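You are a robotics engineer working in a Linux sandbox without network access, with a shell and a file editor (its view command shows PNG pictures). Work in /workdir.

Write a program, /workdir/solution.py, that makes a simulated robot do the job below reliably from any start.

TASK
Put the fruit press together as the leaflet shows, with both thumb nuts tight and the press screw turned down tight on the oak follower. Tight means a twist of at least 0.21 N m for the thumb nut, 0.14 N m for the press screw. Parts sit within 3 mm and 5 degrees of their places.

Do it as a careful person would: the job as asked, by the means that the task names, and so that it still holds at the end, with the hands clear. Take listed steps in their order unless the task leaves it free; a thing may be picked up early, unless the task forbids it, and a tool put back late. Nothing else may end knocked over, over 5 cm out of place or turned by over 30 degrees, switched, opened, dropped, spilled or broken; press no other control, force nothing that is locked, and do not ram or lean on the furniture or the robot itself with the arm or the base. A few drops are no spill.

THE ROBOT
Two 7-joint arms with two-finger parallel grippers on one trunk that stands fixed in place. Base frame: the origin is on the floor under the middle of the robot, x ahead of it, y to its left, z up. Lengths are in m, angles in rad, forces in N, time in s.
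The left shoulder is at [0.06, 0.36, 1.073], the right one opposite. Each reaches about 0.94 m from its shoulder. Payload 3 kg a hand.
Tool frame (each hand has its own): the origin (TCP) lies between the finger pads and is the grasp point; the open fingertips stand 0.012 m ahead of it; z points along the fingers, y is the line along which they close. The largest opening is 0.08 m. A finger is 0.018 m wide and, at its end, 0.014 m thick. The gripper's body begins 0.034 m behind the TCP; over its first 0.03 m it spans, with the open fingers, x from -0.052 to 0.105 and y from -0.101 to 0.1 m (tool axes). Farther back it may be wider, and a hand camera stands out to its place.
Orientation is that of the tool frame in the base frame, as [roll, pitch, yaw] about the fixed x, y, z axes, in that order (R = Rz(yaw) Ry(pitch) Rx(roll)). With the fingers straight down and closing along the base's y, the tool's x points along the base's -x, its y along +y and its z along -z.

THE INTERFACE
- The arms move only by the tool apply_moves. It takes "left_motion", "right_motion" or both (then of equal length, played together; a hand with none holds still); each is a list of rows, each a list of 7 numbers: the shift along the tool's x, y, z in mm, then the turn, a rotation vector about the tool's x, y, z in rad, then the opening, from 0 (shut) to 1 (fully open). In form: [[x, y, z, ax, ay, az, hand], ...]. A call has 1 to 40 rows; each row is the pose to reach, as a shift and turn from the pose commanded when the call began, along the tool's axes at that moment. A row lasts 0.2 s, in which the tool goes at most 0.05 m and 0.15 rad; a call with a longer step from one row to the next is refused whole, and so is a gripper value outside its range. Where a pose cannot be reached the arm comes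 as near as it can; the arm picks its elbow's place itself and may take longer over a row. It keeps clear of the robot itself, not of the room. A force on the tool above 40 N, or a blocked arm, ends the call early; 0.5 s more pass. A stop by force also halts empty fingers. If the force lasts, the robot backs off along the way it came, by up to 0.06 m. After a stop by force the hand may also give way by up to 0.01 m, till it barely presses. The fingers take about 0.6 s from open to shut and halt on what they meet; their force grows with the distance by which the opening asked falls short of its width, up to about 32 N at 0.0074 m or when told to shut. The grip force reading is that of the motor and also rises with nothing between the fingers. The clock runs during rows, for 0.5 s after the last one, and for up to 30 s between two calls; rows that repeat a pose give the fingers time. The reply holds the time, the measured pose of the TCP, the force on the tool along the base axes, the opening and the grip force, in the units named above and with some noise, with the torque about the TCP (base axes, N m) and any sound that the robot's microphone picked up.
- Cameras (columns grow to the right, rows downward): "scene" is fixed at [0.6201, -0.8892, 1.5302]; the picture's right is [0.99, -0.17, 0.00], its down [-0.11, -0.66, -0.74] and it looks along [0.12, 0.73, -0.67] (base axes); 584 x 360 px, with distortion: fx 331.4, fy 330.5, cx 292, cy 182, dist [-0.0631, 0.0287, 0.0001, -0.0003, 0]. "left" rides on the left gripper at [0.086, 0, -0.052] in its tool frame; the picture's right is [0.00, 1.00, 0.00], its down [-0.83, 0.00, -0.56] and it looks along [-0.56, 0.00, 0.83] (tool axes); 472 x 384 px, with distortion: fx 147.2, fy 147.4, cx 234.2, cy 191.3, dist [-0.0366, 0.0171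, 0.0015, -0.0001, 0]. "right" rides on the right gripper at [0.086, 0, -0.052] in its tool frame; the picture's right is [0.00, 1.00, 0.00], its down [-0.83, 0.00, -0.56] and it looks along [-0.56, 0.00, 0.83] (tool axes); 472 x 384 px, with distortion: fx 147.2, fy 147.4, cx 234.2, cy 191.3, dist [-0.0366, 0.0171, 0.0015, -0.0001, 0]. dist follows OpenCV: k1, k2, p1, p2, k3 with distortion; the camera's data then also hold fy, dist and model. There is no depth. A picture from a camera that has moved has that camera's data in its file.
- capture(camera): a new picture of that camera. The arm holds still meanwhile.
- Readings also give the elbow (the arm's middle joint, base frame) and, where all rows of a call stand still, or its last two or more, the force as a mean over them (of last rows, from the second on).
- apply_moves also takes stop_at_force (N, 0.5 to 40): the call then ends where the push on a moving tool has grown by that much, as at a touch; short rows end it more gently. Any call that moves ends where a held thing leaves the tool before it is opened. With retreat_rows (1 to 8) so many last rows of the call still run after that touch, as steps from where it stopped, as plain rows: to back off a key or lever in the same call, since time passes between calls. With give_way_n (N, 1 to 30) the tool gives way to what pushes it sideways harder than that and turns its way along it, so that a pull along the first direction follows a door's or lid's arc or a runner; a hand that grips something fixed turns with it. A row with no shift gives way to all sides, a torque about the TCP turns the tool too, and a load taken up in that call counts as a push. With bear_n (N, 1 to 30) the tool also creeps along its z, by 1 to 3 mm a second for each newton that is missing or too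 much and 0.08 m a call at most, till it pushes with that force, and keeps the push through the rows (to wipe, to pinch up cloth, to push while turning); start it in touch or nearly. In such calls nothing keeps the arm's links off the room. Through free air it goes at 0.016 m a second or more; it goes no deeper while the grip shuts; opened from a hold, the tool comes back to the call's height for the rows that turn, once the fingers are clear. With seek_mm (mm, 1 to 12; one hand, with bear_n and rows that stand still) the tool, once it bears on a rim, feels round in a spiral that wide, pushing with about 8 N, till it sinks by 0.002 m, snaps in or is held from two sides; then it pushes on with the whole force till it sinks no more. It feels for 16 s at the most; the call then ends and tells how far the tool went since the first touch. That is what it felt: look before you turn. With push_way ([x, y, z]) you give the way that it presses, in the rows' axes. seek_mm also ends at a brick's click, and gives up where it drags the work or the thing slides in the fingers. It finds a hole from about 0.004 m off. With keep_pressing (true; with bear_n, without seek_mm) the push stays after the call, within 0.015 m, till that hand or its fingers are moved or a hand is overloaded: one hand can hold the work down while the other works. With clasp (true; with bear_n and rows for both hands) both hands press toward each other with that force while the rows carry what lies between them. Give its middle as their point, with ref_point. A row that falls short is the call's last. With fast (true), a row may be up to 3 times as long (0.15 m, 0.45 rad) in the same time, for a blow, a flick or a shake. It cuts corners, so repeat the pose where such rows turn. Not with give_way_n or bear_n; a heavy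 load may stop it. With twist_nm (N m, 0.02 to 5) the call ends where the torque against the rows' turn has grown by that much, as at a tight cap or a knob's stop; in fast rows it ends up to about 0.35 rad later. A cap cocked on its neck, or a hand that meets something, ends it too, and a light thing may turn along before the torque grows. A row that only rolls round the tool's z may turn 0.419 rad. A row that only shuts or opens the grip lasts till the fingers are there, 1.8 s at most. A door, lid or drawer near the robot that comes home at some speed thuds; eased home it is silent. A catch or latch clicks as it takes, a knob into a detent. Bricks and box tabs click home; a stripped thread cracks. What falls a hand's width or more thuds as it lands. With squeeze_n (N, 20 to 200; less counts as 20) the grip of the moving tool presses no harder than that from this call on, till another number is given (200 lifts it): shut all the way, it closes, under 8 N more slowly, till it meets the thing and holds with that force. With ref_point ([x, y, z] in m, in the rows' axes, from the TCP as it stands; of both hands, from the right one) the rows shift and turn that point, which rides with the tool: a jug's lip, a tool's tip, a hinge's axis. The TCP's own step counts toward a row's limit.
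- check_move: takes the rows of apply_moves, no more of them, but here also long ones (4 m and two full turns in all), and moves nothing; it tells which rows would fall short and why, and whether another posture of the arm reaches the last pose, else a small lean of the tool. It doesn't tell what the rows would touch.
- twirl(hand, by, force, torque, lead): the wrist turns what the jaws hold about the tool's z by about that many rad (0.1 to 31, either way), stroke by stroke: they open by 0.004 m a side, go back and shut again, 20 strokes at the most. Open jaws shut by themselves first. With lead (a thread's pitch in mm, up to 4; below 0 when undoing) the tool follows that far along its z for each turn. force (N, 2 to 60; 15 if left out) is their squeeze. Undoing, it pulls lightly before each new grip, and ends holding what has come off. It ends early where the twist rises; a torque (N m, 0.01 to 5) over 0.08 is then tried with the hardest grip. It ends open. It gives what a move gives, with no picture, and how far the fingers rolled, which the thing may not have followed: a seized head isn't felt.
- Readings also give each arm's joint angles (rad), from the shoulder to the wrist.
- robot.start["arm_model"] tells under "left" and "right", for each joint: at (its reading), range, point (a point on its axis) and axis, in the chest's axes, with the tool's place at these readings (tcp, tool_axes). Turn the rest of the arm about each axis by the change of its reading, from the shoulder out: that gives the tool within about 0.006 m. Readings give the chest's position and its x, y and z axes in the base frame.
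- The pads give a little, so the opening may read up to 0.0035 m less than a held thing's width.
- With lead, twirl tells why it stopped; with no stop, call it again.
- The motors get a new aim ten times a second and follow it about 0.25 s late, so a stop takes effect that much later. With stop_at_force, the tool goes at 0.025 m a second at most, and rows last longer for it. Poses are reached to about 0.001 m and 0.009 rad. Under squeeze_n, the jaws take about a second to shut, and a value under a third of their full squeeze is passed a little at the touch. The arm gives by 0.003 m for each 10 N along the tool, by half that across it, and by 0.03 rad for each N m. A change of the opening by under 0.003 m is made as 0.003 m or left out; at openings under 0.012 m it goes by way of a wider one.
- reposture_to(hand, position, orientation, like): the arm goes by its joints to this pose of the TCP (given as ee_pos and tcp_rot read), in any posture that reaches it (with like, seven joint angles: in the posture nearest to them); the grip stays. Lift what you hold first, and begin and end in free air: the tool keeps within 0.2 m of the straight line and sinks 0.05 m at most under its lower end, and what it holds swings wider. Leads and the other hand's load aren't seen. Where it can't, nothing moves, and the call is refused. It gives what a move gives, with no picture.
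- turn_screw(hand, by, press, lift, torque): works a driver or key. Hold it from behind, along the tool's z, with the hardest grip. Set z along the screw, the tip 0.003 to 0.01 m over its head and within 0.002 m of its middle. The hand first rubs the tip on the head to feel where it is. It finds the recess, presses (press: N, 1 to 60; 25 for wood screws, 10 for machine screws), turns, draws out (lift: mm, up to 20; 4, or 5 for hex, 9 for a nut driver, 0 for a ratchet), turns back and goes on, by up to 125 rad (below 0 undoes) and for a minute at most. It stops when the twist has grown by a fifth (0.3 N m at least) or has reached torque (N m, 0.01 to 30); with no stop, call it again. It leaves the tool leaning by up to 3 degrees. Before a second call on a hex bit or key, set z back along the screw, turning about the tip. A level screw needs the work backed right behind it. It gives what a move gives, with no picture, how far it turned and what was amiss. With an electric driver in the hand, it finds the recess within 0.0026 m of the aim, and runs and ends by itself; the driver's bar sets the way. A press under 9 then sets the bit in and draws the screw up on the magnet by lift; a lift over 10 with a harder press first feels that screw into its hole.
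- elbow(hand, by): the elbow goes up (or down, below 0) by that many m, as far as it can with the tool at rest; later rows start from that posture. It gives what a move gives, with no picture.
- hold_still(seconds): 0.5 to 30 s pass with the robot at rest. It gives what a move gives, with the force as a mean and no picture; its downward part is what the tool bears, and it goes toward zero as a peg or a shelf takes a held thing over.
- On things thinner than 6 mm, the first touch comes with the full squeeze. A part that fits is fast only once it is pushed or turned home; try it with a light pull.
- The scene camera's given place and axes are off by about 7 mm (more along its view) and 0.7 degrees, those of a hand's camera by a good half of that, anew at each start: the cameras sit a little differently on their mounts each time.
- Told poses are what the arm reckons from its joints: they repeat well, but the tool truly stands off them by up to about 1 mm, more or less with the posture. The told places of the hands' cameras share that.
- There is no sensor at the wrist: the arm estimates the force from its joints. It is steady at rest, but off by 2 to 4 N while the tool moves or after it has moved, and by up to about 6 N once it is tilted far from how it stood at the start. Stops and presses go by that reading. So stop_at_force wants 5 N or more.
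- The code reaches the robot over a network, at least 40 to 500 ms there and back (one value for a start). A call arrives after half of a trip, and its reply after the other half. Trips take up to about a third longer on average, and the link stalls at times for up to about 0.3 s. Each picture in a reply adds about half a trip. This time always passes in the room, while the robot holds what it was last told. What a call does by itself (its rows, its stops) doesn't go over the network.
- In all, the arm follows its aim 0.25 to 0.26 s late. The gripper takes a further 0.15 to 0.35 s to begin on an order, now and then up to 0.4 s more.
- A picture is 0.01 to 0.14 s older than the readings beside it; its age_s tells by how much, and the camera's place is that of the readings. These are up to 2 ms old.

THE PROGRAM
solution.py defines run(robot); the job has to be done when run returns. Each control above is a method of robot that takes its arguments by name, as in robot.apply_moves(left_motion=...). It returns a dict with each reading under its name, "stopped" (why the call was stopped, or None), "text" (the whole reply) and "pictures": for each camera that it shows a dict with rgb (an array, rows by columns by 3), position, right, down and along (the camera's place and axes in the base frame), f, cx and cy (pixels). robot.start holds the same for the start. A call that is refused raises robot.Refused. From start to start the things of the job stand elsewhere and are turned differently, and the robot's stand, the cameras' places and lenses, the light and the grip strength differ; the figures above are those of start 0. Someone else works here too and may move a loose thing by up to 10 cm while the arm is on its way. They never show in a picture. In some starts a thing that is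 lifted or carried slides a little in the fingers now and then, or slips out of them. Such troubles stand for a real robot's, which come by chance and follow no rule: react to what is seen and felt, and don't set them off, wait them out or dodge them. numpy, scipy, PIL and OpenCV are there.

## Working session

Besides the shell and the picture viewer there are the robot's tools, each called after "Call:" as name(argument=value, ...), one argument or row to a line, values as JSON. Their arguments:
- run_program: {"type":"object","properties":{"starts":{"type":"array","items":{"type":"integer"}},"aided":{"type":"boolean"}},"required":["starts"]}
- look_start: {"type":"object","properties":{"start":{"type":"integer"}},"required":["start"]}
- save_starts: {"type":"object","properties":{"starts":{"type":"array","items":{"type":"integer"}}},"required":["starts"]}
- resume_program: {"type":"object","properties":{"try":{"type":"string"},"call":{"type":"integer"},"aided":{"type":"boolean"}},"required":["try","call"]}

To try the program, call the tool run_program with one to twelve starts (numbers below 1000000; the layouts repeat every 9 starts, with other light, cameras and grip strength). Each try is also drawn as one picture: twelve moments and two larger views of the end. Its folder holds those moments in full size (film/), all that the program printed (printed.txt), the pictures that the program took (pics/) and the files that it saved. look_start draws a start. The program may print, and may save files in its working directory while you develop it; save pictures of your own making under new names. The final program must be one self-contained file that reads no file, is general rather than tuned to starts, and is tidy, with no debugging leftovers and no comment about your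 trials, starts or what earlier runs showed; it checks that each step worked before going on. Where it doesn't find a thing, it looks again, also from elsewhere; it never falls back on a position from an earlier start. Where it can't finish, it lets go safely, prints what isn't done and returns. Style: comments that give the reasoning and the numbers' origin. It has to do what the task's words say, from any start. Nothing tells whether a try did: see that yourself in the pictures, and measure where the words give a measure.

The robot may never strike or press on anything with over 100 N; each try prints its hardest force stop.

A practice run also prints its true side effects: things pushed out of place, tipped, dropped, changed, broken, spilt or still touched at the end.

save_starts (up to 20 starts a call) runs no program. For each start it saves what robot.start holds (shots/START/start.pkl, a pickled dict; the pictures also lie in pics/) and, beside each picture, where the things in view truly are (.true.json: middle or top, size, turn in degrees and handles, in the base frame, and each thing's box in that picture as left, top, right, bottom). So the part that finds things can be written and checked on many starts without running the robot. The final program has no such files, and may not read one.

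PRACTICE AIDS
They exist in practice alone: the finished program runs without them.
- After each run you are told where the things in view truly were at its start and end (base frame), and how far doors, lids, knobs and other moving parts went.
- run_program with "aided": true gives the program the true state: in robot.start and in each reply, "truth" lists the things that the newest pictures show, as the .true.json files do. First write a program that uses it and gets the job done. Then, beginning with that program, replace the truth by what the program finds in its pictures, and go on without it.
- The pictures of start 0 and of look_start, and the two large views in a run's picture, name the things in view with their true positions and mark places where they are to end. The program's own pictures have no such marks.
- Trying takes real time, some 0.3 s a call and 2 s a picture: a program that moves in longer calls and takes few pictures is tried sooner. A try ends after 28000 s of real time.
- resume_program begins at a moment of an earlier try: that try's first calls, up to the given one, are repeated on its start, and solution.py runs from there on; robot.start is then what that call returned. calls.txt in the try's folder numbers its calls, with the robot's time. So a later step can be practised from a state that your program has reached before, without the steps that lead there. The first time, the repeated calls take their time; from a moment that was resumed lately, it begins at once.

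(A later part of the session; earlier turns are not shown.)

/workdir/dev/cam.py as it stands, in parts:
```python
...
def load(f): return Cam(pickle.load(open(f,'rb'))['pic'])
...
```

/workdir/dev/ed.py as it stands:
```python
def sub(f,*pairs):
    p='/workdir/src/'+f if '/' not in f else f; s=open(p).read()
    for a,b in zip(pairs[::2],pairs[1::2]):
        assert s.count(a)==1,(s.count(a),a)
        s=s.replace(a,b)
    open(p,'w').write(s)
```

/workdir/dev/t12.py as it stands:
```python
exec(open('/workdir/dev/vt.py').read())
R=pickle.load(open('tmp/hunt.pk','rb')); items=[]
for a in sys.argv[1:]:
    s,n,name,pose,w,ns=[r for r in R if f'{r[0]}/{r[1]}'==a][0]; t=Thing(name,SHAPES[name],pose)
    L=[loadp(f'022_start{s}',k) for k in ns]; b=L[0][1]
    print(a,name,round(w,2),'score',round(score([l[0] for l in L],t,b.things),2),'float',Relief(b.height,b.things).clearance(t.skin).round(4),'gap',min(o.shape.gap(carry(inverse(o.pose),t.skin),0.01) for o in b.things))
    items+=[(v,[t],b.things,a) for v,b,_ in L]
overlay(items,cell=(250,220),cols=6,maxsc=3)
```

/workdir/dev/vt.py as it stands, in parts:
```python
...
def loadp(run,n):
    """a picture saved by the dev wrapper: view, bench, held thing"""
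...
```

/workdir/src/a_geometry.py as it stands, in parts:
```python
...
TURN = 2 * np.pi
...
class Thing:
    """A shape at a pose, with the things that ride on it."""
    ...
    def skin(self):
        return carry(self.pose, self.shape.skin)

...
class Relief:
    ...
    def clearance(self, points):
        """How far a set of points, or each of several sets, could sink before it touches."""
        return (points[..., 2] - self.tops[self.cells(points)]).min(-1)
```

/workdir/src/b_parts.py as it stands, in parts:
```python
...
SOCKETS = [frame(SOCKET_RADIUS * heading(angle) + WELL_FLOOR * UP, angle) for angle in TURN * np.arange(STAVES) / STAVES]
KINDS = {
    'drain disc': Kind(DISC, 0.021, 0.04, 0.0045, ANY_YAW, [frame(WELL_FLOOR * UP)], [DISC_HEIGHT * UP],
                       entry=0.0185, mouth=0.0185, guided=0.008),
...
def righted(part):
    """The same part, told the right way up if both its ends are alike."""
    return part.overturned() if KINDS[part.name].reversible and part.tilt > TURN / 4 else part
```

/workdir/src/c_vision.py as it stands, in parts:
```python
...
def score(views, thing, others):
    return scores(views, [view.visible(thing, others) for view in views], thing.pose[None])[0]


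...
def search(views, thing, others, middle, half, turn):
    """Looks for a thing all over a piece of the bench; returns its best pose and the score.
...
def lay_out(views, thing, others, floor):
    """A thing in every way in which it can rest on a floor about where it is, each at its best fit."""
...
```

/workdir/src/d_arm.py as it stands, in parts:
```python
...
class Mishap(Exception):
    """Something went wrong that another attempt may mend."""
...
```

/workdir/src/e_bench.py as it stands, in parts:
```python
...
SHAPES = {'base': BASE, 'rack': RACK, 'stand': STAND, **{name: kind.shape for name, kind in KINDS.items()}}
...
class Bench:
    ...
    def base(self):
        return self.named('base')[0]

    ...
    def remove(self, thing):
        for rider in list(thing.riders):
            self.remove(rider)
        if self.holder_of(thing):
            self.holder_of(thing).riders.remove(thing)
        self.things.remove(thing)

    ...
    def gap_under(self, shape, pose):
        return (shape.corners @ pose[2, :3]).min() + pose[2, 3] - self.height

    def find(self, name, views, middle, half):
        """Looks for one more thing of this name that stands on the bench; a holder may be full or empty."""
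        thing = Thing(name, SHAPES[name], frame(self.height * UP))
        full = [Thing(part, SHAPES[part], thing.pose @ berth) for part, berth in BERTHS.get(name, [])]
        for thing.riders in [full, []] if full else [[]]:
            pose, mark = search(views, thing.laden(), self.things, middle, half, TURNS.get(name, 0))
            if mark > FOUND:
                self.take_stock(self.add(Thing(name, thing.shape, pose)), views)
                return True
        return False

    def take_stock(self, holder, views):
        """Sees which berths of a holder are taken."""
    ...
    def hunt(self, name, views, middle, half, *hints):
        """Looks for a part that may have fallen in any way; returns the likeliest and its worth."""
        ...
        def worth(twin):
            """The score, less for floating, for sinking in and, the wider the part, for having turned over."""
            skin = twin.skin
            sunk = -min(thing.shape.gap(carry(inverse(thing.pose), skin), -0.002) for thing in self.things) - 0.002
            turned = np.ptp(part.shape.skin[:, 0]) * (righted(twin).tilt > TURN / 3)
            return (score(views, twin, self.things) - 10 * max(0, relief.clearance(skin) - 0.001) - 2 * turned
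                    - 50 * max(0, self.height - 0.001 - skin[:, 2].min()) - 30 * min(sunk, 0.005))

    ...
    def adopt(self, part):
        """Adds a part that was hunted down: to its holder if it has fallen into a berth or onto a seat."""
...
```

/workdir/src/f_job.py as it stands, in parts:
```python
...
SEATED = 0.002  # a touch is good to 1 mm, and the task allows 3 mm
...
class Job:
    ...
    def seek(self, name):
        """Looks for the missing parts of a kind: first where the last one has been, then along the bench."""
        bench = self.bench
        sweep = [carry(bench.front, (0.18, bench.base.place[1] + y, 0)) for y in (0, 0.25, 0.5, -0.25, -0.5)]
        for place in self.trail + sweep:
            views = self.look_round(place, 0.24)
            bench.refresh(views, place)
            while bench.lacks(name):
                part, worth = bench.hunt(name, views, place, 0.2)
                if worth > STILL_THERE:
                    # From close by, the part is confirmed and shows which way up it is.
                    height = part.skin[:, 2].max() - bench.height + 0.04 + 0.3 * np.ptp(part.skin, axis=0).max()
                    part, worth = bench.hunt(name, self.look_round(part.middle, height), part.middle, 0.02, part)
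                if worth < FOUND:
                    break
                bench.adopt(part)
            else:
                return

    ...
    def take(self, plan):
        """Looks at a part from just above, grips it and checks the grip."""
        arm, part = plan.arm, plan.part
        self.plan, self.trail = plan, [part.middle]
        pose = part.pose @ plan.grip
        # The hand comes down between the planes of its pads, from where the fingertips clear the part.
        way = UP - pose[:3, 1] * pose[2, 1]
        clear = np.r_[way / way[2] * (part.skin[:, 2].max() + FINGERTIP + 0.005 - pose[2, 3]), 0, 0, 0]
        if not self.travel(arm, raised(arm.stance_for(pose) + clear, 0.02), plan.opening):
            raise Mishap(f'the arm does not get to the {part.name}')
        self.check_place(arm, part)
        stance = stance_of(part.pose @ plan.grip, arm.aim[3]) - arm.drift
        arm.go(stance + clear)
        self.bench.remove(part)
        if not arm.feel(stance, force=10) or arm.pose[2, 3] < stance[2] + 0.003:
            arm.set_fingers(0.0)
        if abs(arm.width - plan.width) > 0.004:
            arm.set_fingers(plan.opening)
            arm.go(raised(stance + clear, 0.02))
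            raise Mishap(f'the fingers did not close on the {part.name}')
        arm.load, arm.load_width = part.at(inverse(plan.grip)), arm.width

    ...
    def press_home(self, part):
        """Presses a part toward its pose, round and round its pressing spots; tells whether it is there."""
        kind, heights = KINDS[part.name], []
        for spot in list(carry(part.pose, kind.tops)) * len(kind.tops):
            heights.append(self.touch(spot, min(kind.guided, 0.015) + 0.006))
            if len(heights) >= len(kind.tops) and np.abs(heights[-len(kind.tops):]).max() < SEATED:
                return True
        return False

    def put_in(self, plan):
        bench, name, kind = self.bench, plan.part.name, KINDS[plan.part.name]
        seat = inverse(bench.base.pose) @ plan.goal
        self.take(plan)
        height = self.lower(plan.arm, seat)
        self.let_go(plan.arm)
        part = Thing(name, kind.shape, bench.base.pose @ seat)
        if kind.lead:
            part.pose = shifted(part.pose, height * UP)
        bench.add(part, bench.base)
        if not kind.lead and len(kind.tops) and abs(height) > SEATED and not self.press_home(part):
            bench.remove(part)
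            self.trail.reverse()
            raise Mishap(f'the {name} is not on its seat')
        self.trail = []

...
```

```bash
cd /workdir; export OMP_NUM_THREADS=1; cat > dev/t14.py <<'E'
exec(open('/workdir/dev/vt.py').read())
R=pickle.load(open('tmp/hunt.pk','rb'))
for s,n,name,pose,w,ns in R:
    t=Thing(name,SHAPES[name],pose)
    if w<0.25 or not re.search(sys.argv[1],name): continue
    L=[loadp(f'022_start{s}',k) for k in ns]; b=L[0][1]; views=[l[0] for l in L]
    for v in views: v.eye=views[0].eye
    laid=sorted(((score(views,x,b.things),x) for x in lay_out(views,t,b.things,b.height)),key=lambda h:-h[0])
    print(s,n,name,f'w {w:.2f} sc {score(views,t,b.things):.2f} tilt {np.degrees(t.tilt):.0f} under {1000*b.gap_under(t.shape,t.pose):.1f}', '|',[(round(m,2),round(np.degrees(x.tilt))) for m,x in laid[:1]+[h for h in laid if abs(h[1].tilt-laid[0][1].tilt)>0.2][:1]],flush=True)
E
python3 dev/t14.py 'nut|disc|screw|bar|hoop|foll' & python3 dev/t14.py 'sleeve|stave' > tmp/o2.txt; wait; cat tmp/o2.txt
```

```text
9 46 drain disc w 0.59 sc 0.64 tilt 19 under -0.7 | [(np.float64(0.59), 180), (np.float64(0.37), 0)]
9 297 thumb nut w 0.38 sc 0.43 tilt 91 under 3.1 | [(np.float64(0.39), 90), (np.float64(0.28), 180)]
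9 314 thumb nut w 0.76 sc 0.76 tilt 0 under 0.0 | [(np.float64(0.76), 0), (np.float64(0.65), 180)]
10 282 thumb nut w 0.75 sc 0.75 tilt 0 under 0.0 | [(np.float64(0.75), 0), (np.float64(0.69), 180)]
10 296 thumb nut w 0.71 sc 0.71 tilt 0 under 0.0 | [(np.float64(0.71), 0), (np.float64(0.61), 180)]
10 313 press screw w 0.53 sc 0.52 tilt 0 under 0.0 | [(np.float64(0.53), 0), (np.float64(0.14), 76)]
11 281 thumb nut w 0.54 sc 0.59 tilt 1 under 197.0 | [(np.float64(0.24), 0), (np.float64(0.14), 90)]
11 297 press screw w 0.51 sc 0.51 tilt 76 under 0.0 | [(np.float64(0.51), 76), (np.float64(0.07), 0)]
11 314 crossbar w 0.56 sc 0.72 tilt 14 under -1.8 | [(np.float64(0.59), 0), (np.float64(0.55), 180)]
12 242 thumb nut w 0.75 sc 0.75 tilt 0 under 0.0 | [(np.float64(0.75), 0), (np.float64(0.66), 180)]
12 256 thumb nut w 0.53 sc 0.53 tilt 0 under 0.0 | [(np.float64(0.54), 0), (np.float64(0.39), 180)]
12 274 crossbar w 0.59 sc 0.64 tilt 10 under 0.2 | [(np.float64(0.47), 180), (np.float64(0.36), 0)]
13 45 drain disc w 0.55 sc 0.77 tilt 180 under 30.0 | [(np.float64(0.22), 90), (np.float64(0.0), 0)]
13 255 thumb nut w 0.73 sc 0.73 tilt 0 under 0.0 | [(np.float64(0.73), 0), (np.float64(0.65), 180)]
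13 270 thumb nut w 0.76 sc 0.76 tilt 0 under 0.0 | [(np.float64(0.76), 0), (np.float64(0.69), 180)]
13 286 press screw w 0.33 sc 0.38 tilt 59 under -1.0 | [(np.float64(0.3), 76), (np.float64(0.07), 0)]
13 332 hoop w 0.48 sc 0.48 tilt 0 under 0.0 | [(np.float64(0.49), 180), (np.float64(0.48), 0)]
13 348 crossbar w 0.68 sc 0.68 tilt 0 under 0.0 | [(np.float64(0.68), 0), (np.float64(0.61), 180)]
14 271 thumb nut w 0.76 sc 0.76 tilt 0 under 0.0 | [(np.float64(0.76), 0), (np.float64(0.7), 180)]
14 286 thumb nut w 0.78 sc 0.78 tilt 0 under 0.0 | [(np.float64(0.78), 0), (np.float64(0.72), 180)]
14 302 press screw w 0.72 sc 0.57 tilt 0 under 0.0 | [(np.float64(0.69), 0), (np.float64(0.2), 77)]
14 318 crossbar w 0.82 sc 0.82 tilt 0 under 0.0 | [(np.float64(0.82), 0), (np.float64(0.73), 180)]
15 46 drain disc w 0.61 sc 0.83 tilt 180 under 30.0 | [(np.float64(0.24), 90), (np.float64(0.0), 0)]
15 239 thumb nut w 0.70 sc 0.70 tilt 0 under 0.0 | [(np.float64(0.7), 0), (np.float64(0.63), 180)]
15 269 press screw w 0.44 sc 0.49 tilt 97 under -0.6 | [(np.float64(0.24), 77), (np.float64(0.09), 0)]
15 316 hoop w 0.59 sc 0.64 tilt 5 under 0.7 | [(np.float64(0.45), 0), (np.float64(0.35), 180)]
15 331 crossbar w 0.66 sc 0.71 tilt 4 under 43.3 | [(np.float64(0.29), 90), (np.float64(0.27), 180)]
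16 249 thumb nut w 0.76 sc 0.76 tilt 0 under 50.8 | [(np.float64(0.5), 0), (np.float64(0.48), 90)]
16 300 hoop w 0.54 sc 0.54 tilt 0 under 0.0 | [(np.float64(0.55), 180), (np.float64(0.55), 0)]
17 262 thumb nut w 0.48 sc 0.60 tilt 173 under 5.2 | [(np.float64(0.5), 90), (np.float64(0.45), 180)]
17 277 thumb nut w 0.77 sc 0.77 tilt 0 under 26.2 | [(np.float64(0.3), 90), (np.float64(0.19), 0)]
17 293 press screw w 0.59 sc 0.58 tilt 0 under 0.0 | [(np.float64(0.59), 0), (np.float64(0.15), 76)]
17 308 crossbar w 0.74 sc 0.74 tilt 0 under 26.2 | [(np.float64(0.41), 180), (np.float64(0.25), 90)]
10 267 sleeve w 0.55 sc 0.52 tilt 0 under 12.0 | [(np.float64(0.29), 180), (np.float64(0.29), 0)]
12 227 sleeve w 0.47 sc 0.45 tilt 0 under 100.0 | [(np.float64(0.23), 0), (np.float64(0.21), 180)]
13 239 sleeve w 0.29 sc 0.34 tilt 96 under 42.1 | [(np.float64(0.26), 90), (np.float64(0.09), 0)]
13 300 sleeve w 0.44 sc 0.49 tilt 95 under 46.5 | [(np.float64(0.28), 90), (np.float64(0.0), 180)]
15 284 sleeve w 0.43 sc 0.05 tilt 0 under 12.0 | [(np.float64(0.22), 180), (np.float64(0.21), 0)]
17 233 sleeve w 0.25 sc 0.19 tilt 0 under 100.0 | [(np.float64(0.1), 90), (np.float64(0.1), 0)]
17 247 sleeve w 0.46 sc 0.46 tilt 90 under 0.0 | [(np.float64(0.52), 90), (np.float64(-0.0), 0)]
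```

```bash
cd /workdir; export OMP_NUM_THREADS=1; python3 dev/t12.py 13/45 15/46 9/46 15/284; ls runs/022_start13 | grep -v pk; grep -i disc runs/022_start13/printed.txt runs/022_start15/printed.txt | head
```

```text
13/45 drain disc 0.55 score 0.77 float -0.0044 gap -0.0005385591685181726
15/46 drain disc 0.61 score 0.83 float -0.0044 gap -0.000648310249171162
9/46 drain disc 0.59 score 0.64 float -0.0257 gap 0.00020754702311584494
15/284 sleeve 0.43 score 0.05 float -0.0 gap 1.0408340855860843e-17
calls.txt
film
film.png
log.txt
pics
printed.txt
solution.py
```

View /workdir/tmp/a.png

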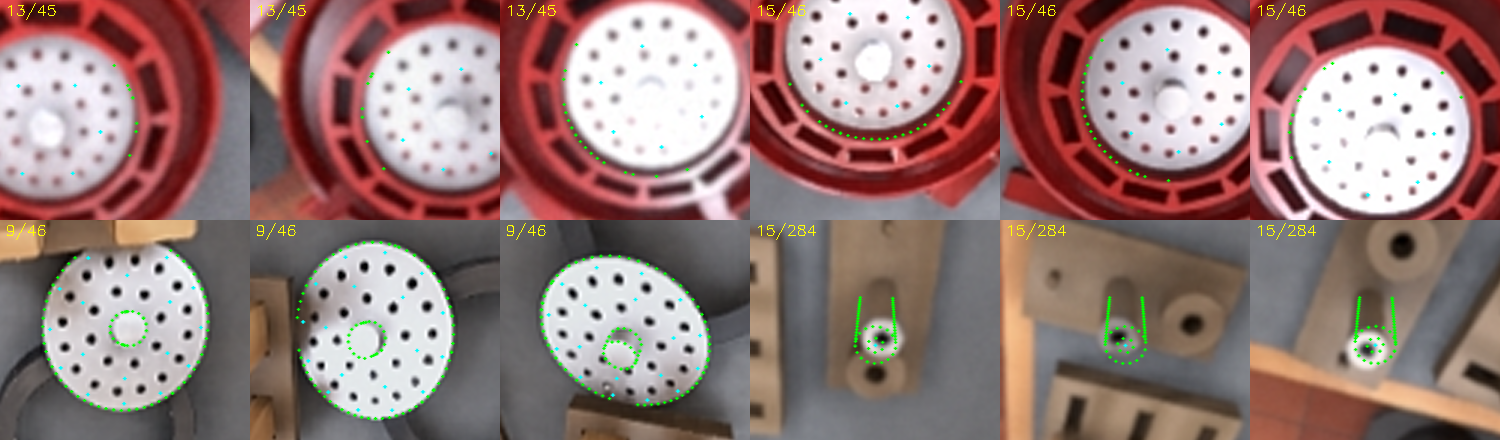

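```bash
cd /workdir; export OMP_NUM_THREADS=1; cat dev/ed.py; cat > tmp/e.py <<'E'
import sys; sys.path.insert(0,'dev')
from ed import sub
sub('e_bench.py',
'''            turned = np.ptp(part.shape.skin[:, 0]) * (righted(twin).tilt > TURN / 3)
            return (score(views, twin, self.things) - 10 * max(0, relief.clearance(skin) - 0.001) - 2 * turned
''','''            turned = np.ptp(part.shape.skin[:, 0]) ** 2 * (righted(twin).tilt > TURN / 3)
            return (score(views, twin, self.things) - 10 * max(0, relief.clearance(skin) - 0.001) - 40 * turned
''')
sub('f_job.py',
'''                bench.adopt(part)
            else:
''','''                part = bench.adopt(part)
                if part in bench.base.riders:
                    self.press_home(part)
            else:
''',
'''        """Presses a part toward its pose, round and round its pressing spots; tells whether it is there."""
        kind, heights = KINDS[part.name], []
        for spot''','''        """Presses a part without a thread onto its seat, round and round its pressing spots, till it is felt there."""
        kind, heights = KINDS[part.name], []
        if kind.lead or not len(kind.tops):
            return
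        for spot''',
'''                return True
        return False

    def put_in''','''                return
        self.bench.remove(part)
        self.trail.insert(0, part.middle)
        raise Mishap(f'the {part.name} is not on its seat')

    def put_in''',
'''        if not kind.lead and len(kind.tops) and abs(height) > SEATED and not self.press_home(part):
            bench.remove(part)
            self.trail.reverse()
            raise Mishap(f'the {name} is not on its seat')
''','''        if abs(height) > SEATED:
            self.press_home(part)
''')
sub('b_parts.py','''KINDS = {
''','''# In the order of the leaflet's steps.
KINDS = {
''')
E
python3 tmp/e.py; python3 dev/t10.py disc 9 13 15 | cat; dev/build.sh dev
```

```text
def sub(f,*pairs):
    p='/workdir/src/'+f if '/' not in f else f; s=open(p).read()
    for a,b in zip(pairs[::2],pairs[1::2]):
        assert s.count(a)==1,(s.count(a),a)
        s=s.replace(a,b)
    open(p,'w').write(s)
9 46 drain disc 0.59 tilt 19 [0.801 0.259 0.767] 7s
13 45 drain disc 0.51 tilt 0 [0.68  0.007 0.779] 8s
15 46 drain disc 0.59 tilt 0 [ 0.687 -0.067  0.778] 8s
1961 solution.py
```

Call:
run_program(
  starts=[24,25,26,27,28,29,30,31,32],
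)

```text
start 24: the program ran to its end; ended at 1453 s after 427 calls; force stops 0; side effects: none; picture: runs/024_start24/film.png
truly, at the start (base frame, m): press base middle [0.773, -0.078, 0.843], turned -95.0 degrees; pierced drain disc middle [0.908, 0.356, 0.748], turned -85.0 degrees; basket stave middle [0.664, 0.262, 0.8], turned -102.0 degrees; basket stave middle [0.651, 0.202, 0.8], turned -102.0 degrees; basket stave middle [0.715, 0.251, 0.8], turned -102.0 degrees; basket stave middle [0.702, 0.191, 0.8], turned -102.0 degrees; basket stave middle [0.766, 0.24, 0.8], turned -102.0 degrees; basket stave middle [0.753, 0.18, 0.8], turned -102.0 degrees; basket stave middle [0.661, -0.289, 0.8], turned -90.0 degrees; basket stave middle [0.66, -0.351, 0.8], turned -90.0 degrees; basket stave middle [0.713, -0.289, 0.8], turned -90.0 degrees; basket stave middle [0.712, -0.351, 0.8], turned -90.0 degrees; basket stave middle [0.765, -0.289, 0.8], turned -90.0 degrees; black hoop middle [0.904, 0.18, 0.75], turned -92.0 degrees; oak follower middle [0.869, -0.316, 0.799], turned -88.0 degrees; red crossbar middle [0.856, -0.448, 0.753], turned -1.0 degrees
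truly, at the end (base frame, m): press base middle [0.673, -0.065, 0.843], turned -93.0 degrees; basket stave middle [0.623, -0.081, 0.822], turned -76.0 degrees; basket stave middle [0.675, -0.13, 0.823], turned -11.0 degrees; basket stave middle [0.642, -0.113, 0.822], turned -44.0 degrees; basket stave middle [0.682, 0.0, 0.822], turned -175.0 degrees; basket stave middle [0.718, -0.007, 0.822], turned -28.0 degrees; basket stave middle [0.647, -0.014, 0.822], turned 38.0 degrees; basket stave middle [0.741, -0.104, 0.822], turned -126.0 degrees; basket stave middle [0.753, -0.07, 0.822], turned -93.0 degrees; basket stave middle [0.712, -0.127, 0.822], turned -159.0 degrees; basket stave middle [0.625, -0.044, 0.822], turned -109.0 degrees; basket stave middle [0.745, -0.033, 0.822], turned -60.0 degrees; black hoop middle [0.687, -0.065, 0.868], turned -92.0 degrees; oak follower middle [0.688, -0.065, 0.847], turned -60.0 degrees; red crossbar middle [0.687, -0.066, 0.925], turned -93.0 degrees; spacer sleeve middle [0.681, -0.191, 0.876], turned -113.0 degrees
calls 427 sim 1452.7 real 2673

start 25: the program ran to its end; ended at 1607 s after 525 calls; force stops 0; side effects: none; picture: runs/024_start25/film.png
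truly, at the start (base frame, m): press base middle [0.74, -0.011, 0.843], turned -92.0 degrees; pierced drain disc middle [0.892, 0.417, 0.748], turned -84.0 degrees; basket stave middle [0.632, 0.252, 0.8], turned -76.0 degrees; basket stave middle [0.647, 0.191, 0.8], turned -76.0 degrees; basket stave middle [0.683, 0.264, 0.8], turned -76.0 degrees; basket stave middle [0.697, 0.204, 0.8], turned -76.0 degrees; basket stave middle [0.733, 0.276, 0.8], turned -76.0 degrees; basket stave middle [0.748, 0.216, 0.8], turned -76.0 degrees; basket stave middle [0.621, -0.216, 0.8], turned -91.0 degrees; basket stave middle [0.62, -0.278, 0.8], turned -91.0 degrees; basket stave middle [0.673, -0.217, 0.8], turned -91.0 degrees; basket stave middle [0.672, -0.279, 0.8], turned -91.0 degrees; basket stave middle [0.725, -0.218, 0.8], turned -91.0 degrees; black hoop middle [0.922, 0.246, 0.75], turned -82.0 degrees; oak follower middle [0.828, -0.247, 0.799], turned -84.0 degrees; red crossbar middle [0.783, -0.412, 0.753], turned 3.0 degrees
truly, at the end (base frame, m): press base middle [0.66, -0.017, 0.843], turned -95.0 degrees; basket stave middle [0.628, -0.064, 0.822], turned -45.0 degrees; basket stave middle [0.671, 0.048, 0.822], turned 4.0 degrees; basket stave middle [0.61, -0.032, 0.822], turned -78.0 degrees; basket stave middle [0.66, -0.082, 0.822], turned -13.0 degrees; basket stave middle [0.727, -0.058, 0.822], turned -127.0 degrees; basket stave middle [0.733, 0.013, 0.822], turned -62.0 degrees; basket stave middle [0.74, -0.023, 0.822], turned -94.0 degrees; basket stave middle [0.697, -0.08, 0.822], turned -160.0 degrees; basket stave middle [0.613, 0.006, 0.822], turned -111.0 degrees; basket stave middle [0.636, 0.035, 0.822], turned -144.0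 degrees; black hoop middle [0.675, -0.018, 0.867], turned -101.0 degrees; oak follower middle [0.675, -0.019, 0.847], turned -88.0 degrees; red crossbar middle [0.675, -0.018, 0.925], turned 85.0 degrees; spacer sleeve middle [0.684, 0.107, 0.876], turned -131.0 degrees; spacer sleeve middle [0.665, -0.142, 0.876], turned -162.0 degrees
put in stave 6 of 11: the stave does not go in
calls 525 sim 1606.5 real 2802

start 26: the program ran to its end; ended at 1276 s after 366 calls; force stops 0; side effects: none; picture: runs/024_start26/film.png
truly, at the start (base frame, m): press base middle [0.807, 0.118, 0.843], turned -78.0 degrees; pierced drain disc middle [0.854, 0.593, 0.748], turned -104.0 degrees; basket stave middle [0.587, 0.35, 0.8], turned -75.0 degrees; basket stave middle [0.603, 0.29, 0.8], turned -75.0 degrees; basket stave middle [0.637, 0.363, 0.8], turned -75.0 degrees; basket stave middle [0.653, 0.303, 0.8], turned -75.0 degrees; basket stave middle [0.688, 0.376, 0.8], turned -75.0 degrees; basket stave middle [0.703, 0.316, 0.8], turned -75.0 degrees; basket stave middle [0.711, -0.115, 0.8], turned -101.0 degrees; basket stave middle [0.698, -0.176, 0.8], turned -101.0 degrees; basket stave middle [0.762, -0.125, 0.8], turned -101.0 degrees; basket stave middle [0.749, -0.186, 0.8], turned -101.0 degrees; basket stave middle [0.813, -0.136, 0.8], turned -101.0 degrees; black hoop middle [0.848, 0.404, 0.75], turned -84.0 degrees; oak follower middle [0.92, -0.119, 0.799], turned -83.0 degrees; red crossbar middle [0.819, -0.279, 0.753], turned 9.0 degrees
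truly, at the end (base frame, m): press base middle [0.666, 0.103, 0.843], turned -75.0 degrees; basket stave middle [0.623, 0.072, 0.822], turned -59.0 degrees; basket stave middle [0.742, 0.087, 0.823], turned -107.0 degrees; basket stave middle [0.722, 0.056, 0.822], turned -140.0 degrees; basket stave middle [0.743, 0.123, 0.823], turned -75.0 degrees; basket stave middle [0.724, 0.155, 0.822], turned -42.0 degrees; basket stave middle [0.687, 0.041, 0.822], turned -173.0 degrees; basket stave middle [0.625, 0.144, 0.822], turned -124.0 degrees; basket stave middle [0.654, 0.167, 0.822], turned -157.0 degrees; basket stave middle [0.614, 0.108, 0.822], turned -91.0 degrees; basket stave middle [0.651, 0.047, 0.822], turned 154.0 degrees; black hoop middle [0.678, 0.106, 0.868], turned -129.0 degrees; oak follower middle [0.68, 0.107, 0.847], turned -23.0 degrees; red crossbar middle [0.679, 0.106, 0.925], turned 105.0 degrees; spacer sleeve middle [0.712, -0.014, 0.876], turned -142.0 degrees; thumb nut middle [0.648, 0.227, 0.938], turned -110.0 degrees
calls 366 sim 1275.8 real 2493

start 27: the program ran to its end; ended at 1304 s after 361 calls; force stops 1, the hardest at 40 N; side effects: none; picture: runs/024_start27/film.png
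truly, at the start (base frame, m): press base middle [0.753, -0.043, 0.843], turned -81.0 degrees; pierced drain disc middle [0.91, 0.425, 0.748], turned -96.0 degrees; basket stave middle [0.627, 0.29, 0.8], turned -99.0 degrees; basket stave middle [0.616, 0.228, 0.8], turned -99.0 degrees; basket stave middle [0.678, 0.281, 0.8], turned -99.0 degrees; basket stave middle [0.668, 0.22, 0.8], turned -99.0 degrees; basket stave middle [0.729, 0.273, 0.8], turned -99.0 degrees; basket stave middle [0.719, 0.211, 0.8], turned -99.0 degrees; basket stave middle [0.631, -0.271, 0.8], turned -84.0 degrees; basket stave middle [0.638, -0.333, 0.8], turned -84.0 degrees; basket stave middle [0.683, -0.265, 0.8], turned -84.0 degrees; basket stave middle [0.689, -0.327, 0.8], turned -84.0 degrees; basket stave middle [0.734, -0.26, 0.8], turned -84.0 degrees; black hoop middle [0.88, 0.216, 0.75], turned -91.0 degrees; oak follower middle [0.87, -0.297, 0.799], turned -83.0 degrees; red crossbar middle [0.838, -0.424, 0.753], turned 0.0 degrees
truly, at the end (base frame, m): press base middle [0.657, -0.03, 0.843], turned -77.0 degrees; basket stave middle [0.733, -0.049, 0.822], turned -110.0 degrees; basket stave middle [0.684, 0.037, 0.823], turned -12.0 degrees; basket stave middle [0.613, -0.058, 0.822], turned -61.0 degrees; basket stave middle [0.647, 0.035, 0.822], turned -160.0 degrees; basket stave middle [0.64, -0.085, 0.822], turned -28.0 degrees; basket stave middle [0.676, -0.092, 0.822], turned 5.0 degrees; basket stave middle [0.735, -0.012, 0.822], turned -77.0 degrees; basket stave middle [0.605, -0.023, 0.822], turned -94.0 degrees; basket stave middle [0.717, 0.021, 0.822], turned -44.0 degrees; basket stave middle [0.617, 0.012, 0.822], turned -127.0 degrees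; basket stave middle [0.711, -0.079, 0.822], turned -143.0 degrees; black hoop middle [0.671, -0.027, 0.868], turned -61.0 degrees; oak follower middle [0.672, -0.026, 0.847], turned -27.0 degrees; red crossbar middle [0.67, -0.027, 0.925], turned 103.0 degrees; spacer sleeve middle [0.699, -0.148, 0.876], turned -137.0 degrees
tighten thumb nut 1 of 2: the thumb nut is not tight on its seat
calls 361 sim 1304.0 real 2439

start 28: the program ran to its end; ended at 1397 s after 387 calls; force stops 0; side effects: none; picture: runs/024_start28/film.png
truly, at the start (base frame, m): press base middle [0.758, 0.123, 0.843], turned -84.0 degrees; pierced drain disc middle [0.754, 0.598, 0.748], turned -82.0 degrees; basket stave middle [0.567, 0.366, 0.8], turned -59.0 degrees; basket stave middle [0.599, 0.313, 0.8], turned -59.0 degrees; basket stave middle [0.612, 0.393, 0.8], turned -59.0 degrees; basket stave middle [0.644, 0.34, 0.8], turned -59.0 degrees; basket stave middle [0.656, 0.42, 0.8], turned -59.0 degrees; basket stave middle [0.688, 0.367, 0.8], turned -59.0 degrees; basket stave middle [0.696, -0.116, 0.8], turned -74.0 degrees; basket stave middle [0.713, -0.176, 0.8], turned -74.0 degrees; basket stave middle [0.746, -0.102, 0.8], turned -74.0 degrees; basket stave middle [0.763, -0.162, 0.8], turned -74.0 degrees; basket stave middle [0.796, -0.088, 0.8], turned -74.0 degrees; black hoop middle [0.832, 0.403, 0.75], turned -82.0 degrees; oak follower middle [0.912, -0.121, 0.799], turned -79.0 degrees; red crossbar middle [0.882, -0.241, 0.753], turned 5.0 degrees
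truly, at the end (base frame, m): press base middle [0.649, 0.11, 0.843], turned -84.0 degrees; basket stave middle [0.722, 0.082, 0.822], turned -117.0 degrees; basket stave middle [0.625, 0.058, 0.822], turned -34.0 degrees; basket stave middle [0.602, 0.086, 0.822], turned -68.0 degrees; basket stave middle [0.715, 0.153, 0.822], turned -52.0 degrees; basket stave middle [0.729, 0.118, 0.822], turned -84.0 degrees; basket stave middle [0.696, 0.055, 0.823], turned -150.0 degrees; basket stave middle [0.66, 0.046, 0.822], turned 178.0 degrees; black hoop middle [0.663, 0.113, 0.868], turned -137.0 degrees; oak follower middle [0.663, 0.112, 0.847], turned -29.0 degrees; red crossbar middle [0.663, 0.112, 0.925], turned -84.0 degrees; spacer sleeve middle [0.651, 0.236, 0.876], turned -122.0 degrees; spacer sleeve middle [0.675, -0.012, 0.876], turned -136.0 degrees; thumb nut middle [0.65, 0.236, 0.938], turned -71.0 degrees; thumb nut middle [0.676, -0.013, 0.938], turned 159.0 degrees; press screw middle [0.663, 0.112, 0.956], turned -79.0 degrees
calls 387 sim 1397.3 real 2298

start 29: the program ran to its end; ended at 1314 s after 381 calls; force stops 0; side effects: none; picture: runs/024_start29/film.png
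truly, at the start (base frame, m): press base middle [0.804, 0.026, 0.843], turned -98.0 degrees; pierced drain disc middle [0.838, 0.467, 0.748], turned -77.0 degrees; basket stave middle [0.615, 0.343, 0.8], turned -107.0 degrees; basket stave middle [0.598, 0.284, 0.8], turned -107.0 degrees; basket stave middle [0.665, 0.328, 0.8], turned -107.0 degrees; basket stave middle [0.648, 0.269, 0.8], turned -107.0 degrees; basket stave middle [0.715, 0.313, 0.8], turned -107.0 degrees; basket stave middle [0.697, 0.254, 0.8], turned -107.0 degrees; basket stave middle [0.657, -0.208, 0.8], turned -85.0 degrees; basket stave middle [0.662, -0.27, 0.8], turned -85.0 degrees; basket stave middle [0.709, -0.204, 0.8], turned -85.0 degrees; basket stave middle [0.714, -0.266, 0.8], turned -85.0 degrees; basket stave middle [0.761, -0.2, 0.8], turned -85.0 degrees; black hoop middle [0.857, 0.306, 0.75], turned -86.0 degrees; oak follower middle [0.91, -0.221, 0.799], turned -94.0 degrees; red crossbar middle [0.878, -0.343, 0.753], turned 9.0 degrees
truly, at the end (base frame, m): press base middle [0.668, 0.011, 0.843], turned -107.0 degrees; basket stave middle [0.725, -0.043, 0.822], turned -139.0 degrees; basket stave middle [0.615, 0.008, 0.822], turned -90.0 degrees; basket stave middle [0.654, -0.053, 0.822], turned -25.0 degrees; basket stave middle [0.626, -0.028, 0.822], turned -58.0 degrees; basket stave middle [0.691, 0.073, 0.822], turned -9.0 degrees; basket stave middle [0.69, -0.059, 0.822], turned -172.0 degrees; basket stave middle [0.745, -0.012, 0.822], turned -107.0 degrees; basket stave middle [0.654, 0.067, 0.822], turned -156.0 degrees; basket stave middle [0.745, 0.025, 0.822], turned -74.0 degrees; black hoop middle [0.682, 0.007, 0.868], turned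 -87.0 degrees; oak follower middle [0.682, 0.007, 0.847], turned -6.0 degrees; red crossbar middle [0.681, 0.006, 0.925], turned 73.0 degrees; spacer sleeve middle [0.645, -0.113, 0.876], turned -149.0 degrees; spacer sleeve middle [0.717, 0.126, 0.876], turned -129.0 degrees; thumb nut middle [0.646, -0.113, 0.938], turned -114.0 degrees
calls 381 sim 1314.0 real 2381

start 30: the program ran to its end; ended at 1424 s after 396 calls; force stops 0; side effects: none; picture: runs/024_start30/film.png
truly, at the start (base frame, m): press base middle [0.814, -0.129, 0.843], turned -95.0 degrees; pierced drain disc middle [0.942, 0.291, 0.748], turned -99.0 degrees; basket stave middle [0.664, 0.158, 0.8], turned -97.0 degrees; basket stave middle [0.656, 0.096, 0.8], turned -97.0 degrees; basket stave middle [0.715, 0.152, 0.8], turned -97.0 degrees; basket stave middle [0.708, 0.09, 0.8], turned -97.0 degrees; basket stave middle [0.767, 0.146, 0.8], turned -97.0 degrees; basket stave middle [0.76, 0.085, 0.8], turned -97.0 degrees; basket stave middle [0.62, -0.374, 0.8], turned -100.0 degrees; basket stave middle [0.609, -0.435, 0.8], turned -100.0 degrees; basket stave middle [0.671, -0.383, 0.8], turned -100.0 degrees; basket stave middle [0.66, -0.444, 0.8], turned -100.0 degrees; basket stave middle [0.723, -0.392, 0.8], turned -100.0 degrees; black hoop middle [0.897, 0.11, 0.75], turned -97.0 degrees; oak follower middle [0.867, -0.418, 0.799], turned -96.0 degrees; red crossbar middle [0.698, -0.532, 0.753], turned -7.0 degrees
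truly, at the end (base frame, m): press base middle [0.643, -0.106, 0.843], turned -93.0 degrees; basket stave middle [0.594, -0.121, 0.822], turned -76.0 degrees; basket stave middle [0.645, -0.171, 0.822], turned -11.0 degrees; basket stave middle [0.612, -0.154, 0.822], turned -44.0 degrees; basket stave middle [0.652, -0.04, 0.822], turned 6.0 degrees; basket stave middle [0.688, -0.048, 0.822], turned -27.0 degrees; basket stave middle [0.617, -0.054, 0.822], turned 38.0 degrees; basket stave middle [0.712, -0.145, 0.822], turned -126.0 degrees; basket stave middle [0.724, -0.109, 0.822], turned -92.0 degrees; basket stave middle [0.682, -0.168, 0.822], turned -159.0 degrees; basket stave middle [0.596, -0.084, 0.822], turned -109.0 degrees; basket stave middle [0.715, -0.073, 0.822], turned -59.0 degrees; black hoop middle [0.658, -0.107, 0.867], turned -113.0 degrees; oak follower middle [0.658, -0.107, 0.847], turned -52.0 degrees; red crossbar middle [0.658, -0.107, 0.925], turned 87.0 degrees; spacer sleeve middle [0.665, 0.019, 0.876], turned -146.0 degrees
calls 396 sim 1423.5 real 2424

start 31: the program ran to its end; ended at 2320 s after 710 calls; force stops 0; side effects: none; picture: runs/024_start31/film.png
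truly, at the start (base frame, m): press base middle [0.765, 0.012, 0.843], turned -79.0 degrees; pierced drain disc middle [0.848, 0.515, 0.748], turned -107.0 degrees; basket stave middle [0.611, 0.319, 0.8], turned -82.0 degrees; basket stave middle [0.62, 0.258, 0.8], turned -82.0 degrees; basket stave middle [0.662, 0.327, 0.8], turned -82.0 degrees; basket stave middle [0.671, 0.265, 0.8], turned -82.0 degrees; basket stave middle [0.714, 0.334, 0.8], turned -82.0 degrees; basket stave middle [0.723, 0.273, 0.8], turned -82.0 degrees; basket stave middle [0.652, -0.208, 0.8], turned -83.0 degrees; basket stave middle [0.659, -0.27, 0.8], turned -83.0 degrees; basket stave middle [0.704, -0.202, 0.8], turned -83.0 degrees; basket stave middle [0.711, -0.264, 0.8], turned -83.0 degrees; basket stave middle [0.755, -0.196, 0.8], turned -83.0 degrees; black hoop middle [0.873, 0.304, 0.75], turned -95.0 degrees; oak follower middle [0.86, -0.211, 0.799], turned -83.0 degrees; red crossbar middle [0.772, -0.336, 0.753], turned 8.0 degrees
truly, at the end (base frame, m): press base middle [0.665, 0.004, 0.843], turned -77.0 degrees; basket stave middle [0.622, -0.025, 0.822], turned -61.0 degrees; basket stave middle [0.684, -0.059, 0.822], turned 4.0 degrees; basket stave middle [0.743, 0.021, 0.823], turned -78.0 degrees; basket stave middle [0.648, -0.051, 0.822], turned -28.0 degrees; basket stave middle [0.741, -0.015, 0.822], turned -110.0 degrees; basket stave middle [0.693, 0.072, 0.822], turned -12.0 degrees; basket stave middle [0.726, 0.054, 0.822], turned -45.0 degrees; basket stave middle [0.626, 0.046, 0.822], turned -126.0 degrees; basket stave middle [0.656, 0.069, 0.822], turned -159.0 degrees; basket stave middle [0.72, -0.046, 0.822], turned -143.0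 degrees; basket stave middle [0.613, 0.011, 0.822], turned -94.0 degrees; black hoop middle [0.679, 0.006, 0.868], turned -114.0 degrees; oak follower middle [0.68, 0.007, 0.847], turned -23.0 degrees; red crossbar middle [0.679, 0.007, 0.925], turned 103.0 degrees; spacer sleeve middle [0.707, -0.115, 0.876], turned -122.0 degrees
put in stave 7 of 11: the stave does not go in
put in stave 9 of 11: the stave slipped out of the fingers
put in stave 11 of 11: the stave slipped out of the fingers
calls 710 sim 2320.1 real 3546

start 32: the program ran to its end; ended at 1489 s after 446 calls; force stops 0; side effects: none; picture: runs/024_start32/film.png
truly, at the start (base frame, m): press base middle [0.779, -0.075, 0.843], turned -103.0 degrees; pierced drain disc middle [0.908, 0.369, 0.748], turned -105.0 degrees; basket stave middle [0.633, 0.207, 0.8], turned -83.0 degrees; basket stave middle [0.64, 0.146, 0.8], turned -83.0 degrees; basket stave middle [0.684, 0.213, 0.8], turned -83.0 degrees; basket stave middle [0.692, 0.152, 0.8], turned -83.0 degrees; basket stave middle [0.736, 0.219, 0.8], turned -83.0 degrees; basket stave middle [0.743, 0.158, 0.8], turned -83.0 degrees; basket stave middle [0.635, -0.312, 0.8], turned -96.0 degrees; basket stave middle [0.628, -0.374, 0.8], turned -96.0 degrees; basket stave middle [0.686, -0.318, 0.8], turned -96.0 degrees; basket stave middle [0.679, -0.38, 0.8], turned -96.0 degrees; basket stave middle [0.738, -0.324, 0.8], turned -96.0 degrees; black hoop middle [0.883, 0.201, 0.75], turned -88.0 degrees; oak follower middle [0.913, -0.334, 0.799], turned -92.0 degrees; red crossbar middle [0.798, -0.454, 0.753], turned -3.0 degrees
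truly, at the end (base frame, m): press base middle [0.667, -0.066, 0.843], turned -106.0 degrees; basket stave middle [0.654, -0.13, 0.822], turned -25.0 degrees; basket stave middle [0.745, -0.051, 0.823], turned -74.0 degrees; basket stave middle [0.626, -0.105, 0.822], turned -57.0 degrees; basket stave middle [0.616, -0.07, 0.822], turned -90.0 degrees; basket stave middle [0.691, -0.004, 0.822], turned -8.0 degrees; basket stave middle [0.724, -0.119, 0.822], turned -139.0 degrees; basket stave middle [0.626, -0.034, 0.822], turned -122.0 degrees; basket stave middle [0.691, -0.135, 0.822], turned -172.0 degrees; basket stave middle [0.745, -0.089, 0.822], turned -106.0 degrees; basket stave middle [0.654, -0.01, 0.822], turned -155.0 degrees; black hoop middle [0.682, -0.069, 0.868], turned -60.0 degrees; oak follower middle [0.681, -0.07, 0.847], turned -48.0 degrees; red crossbar middle [0.682, -0.069, 0.925], turned 74.0 degrees; spacer sleeve middle [0.646, -0.19, 0.876], turned -113.0 degrees; spacer sleeve middle [0.717, 0.05, 0.876], turned -144.0 degrees
put in stave 2 of 11: the stave slipped out of the fingers
put in stave 4 of 11: the stave is not on its seat
calls 446 sim 1488.5 real 2592
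```

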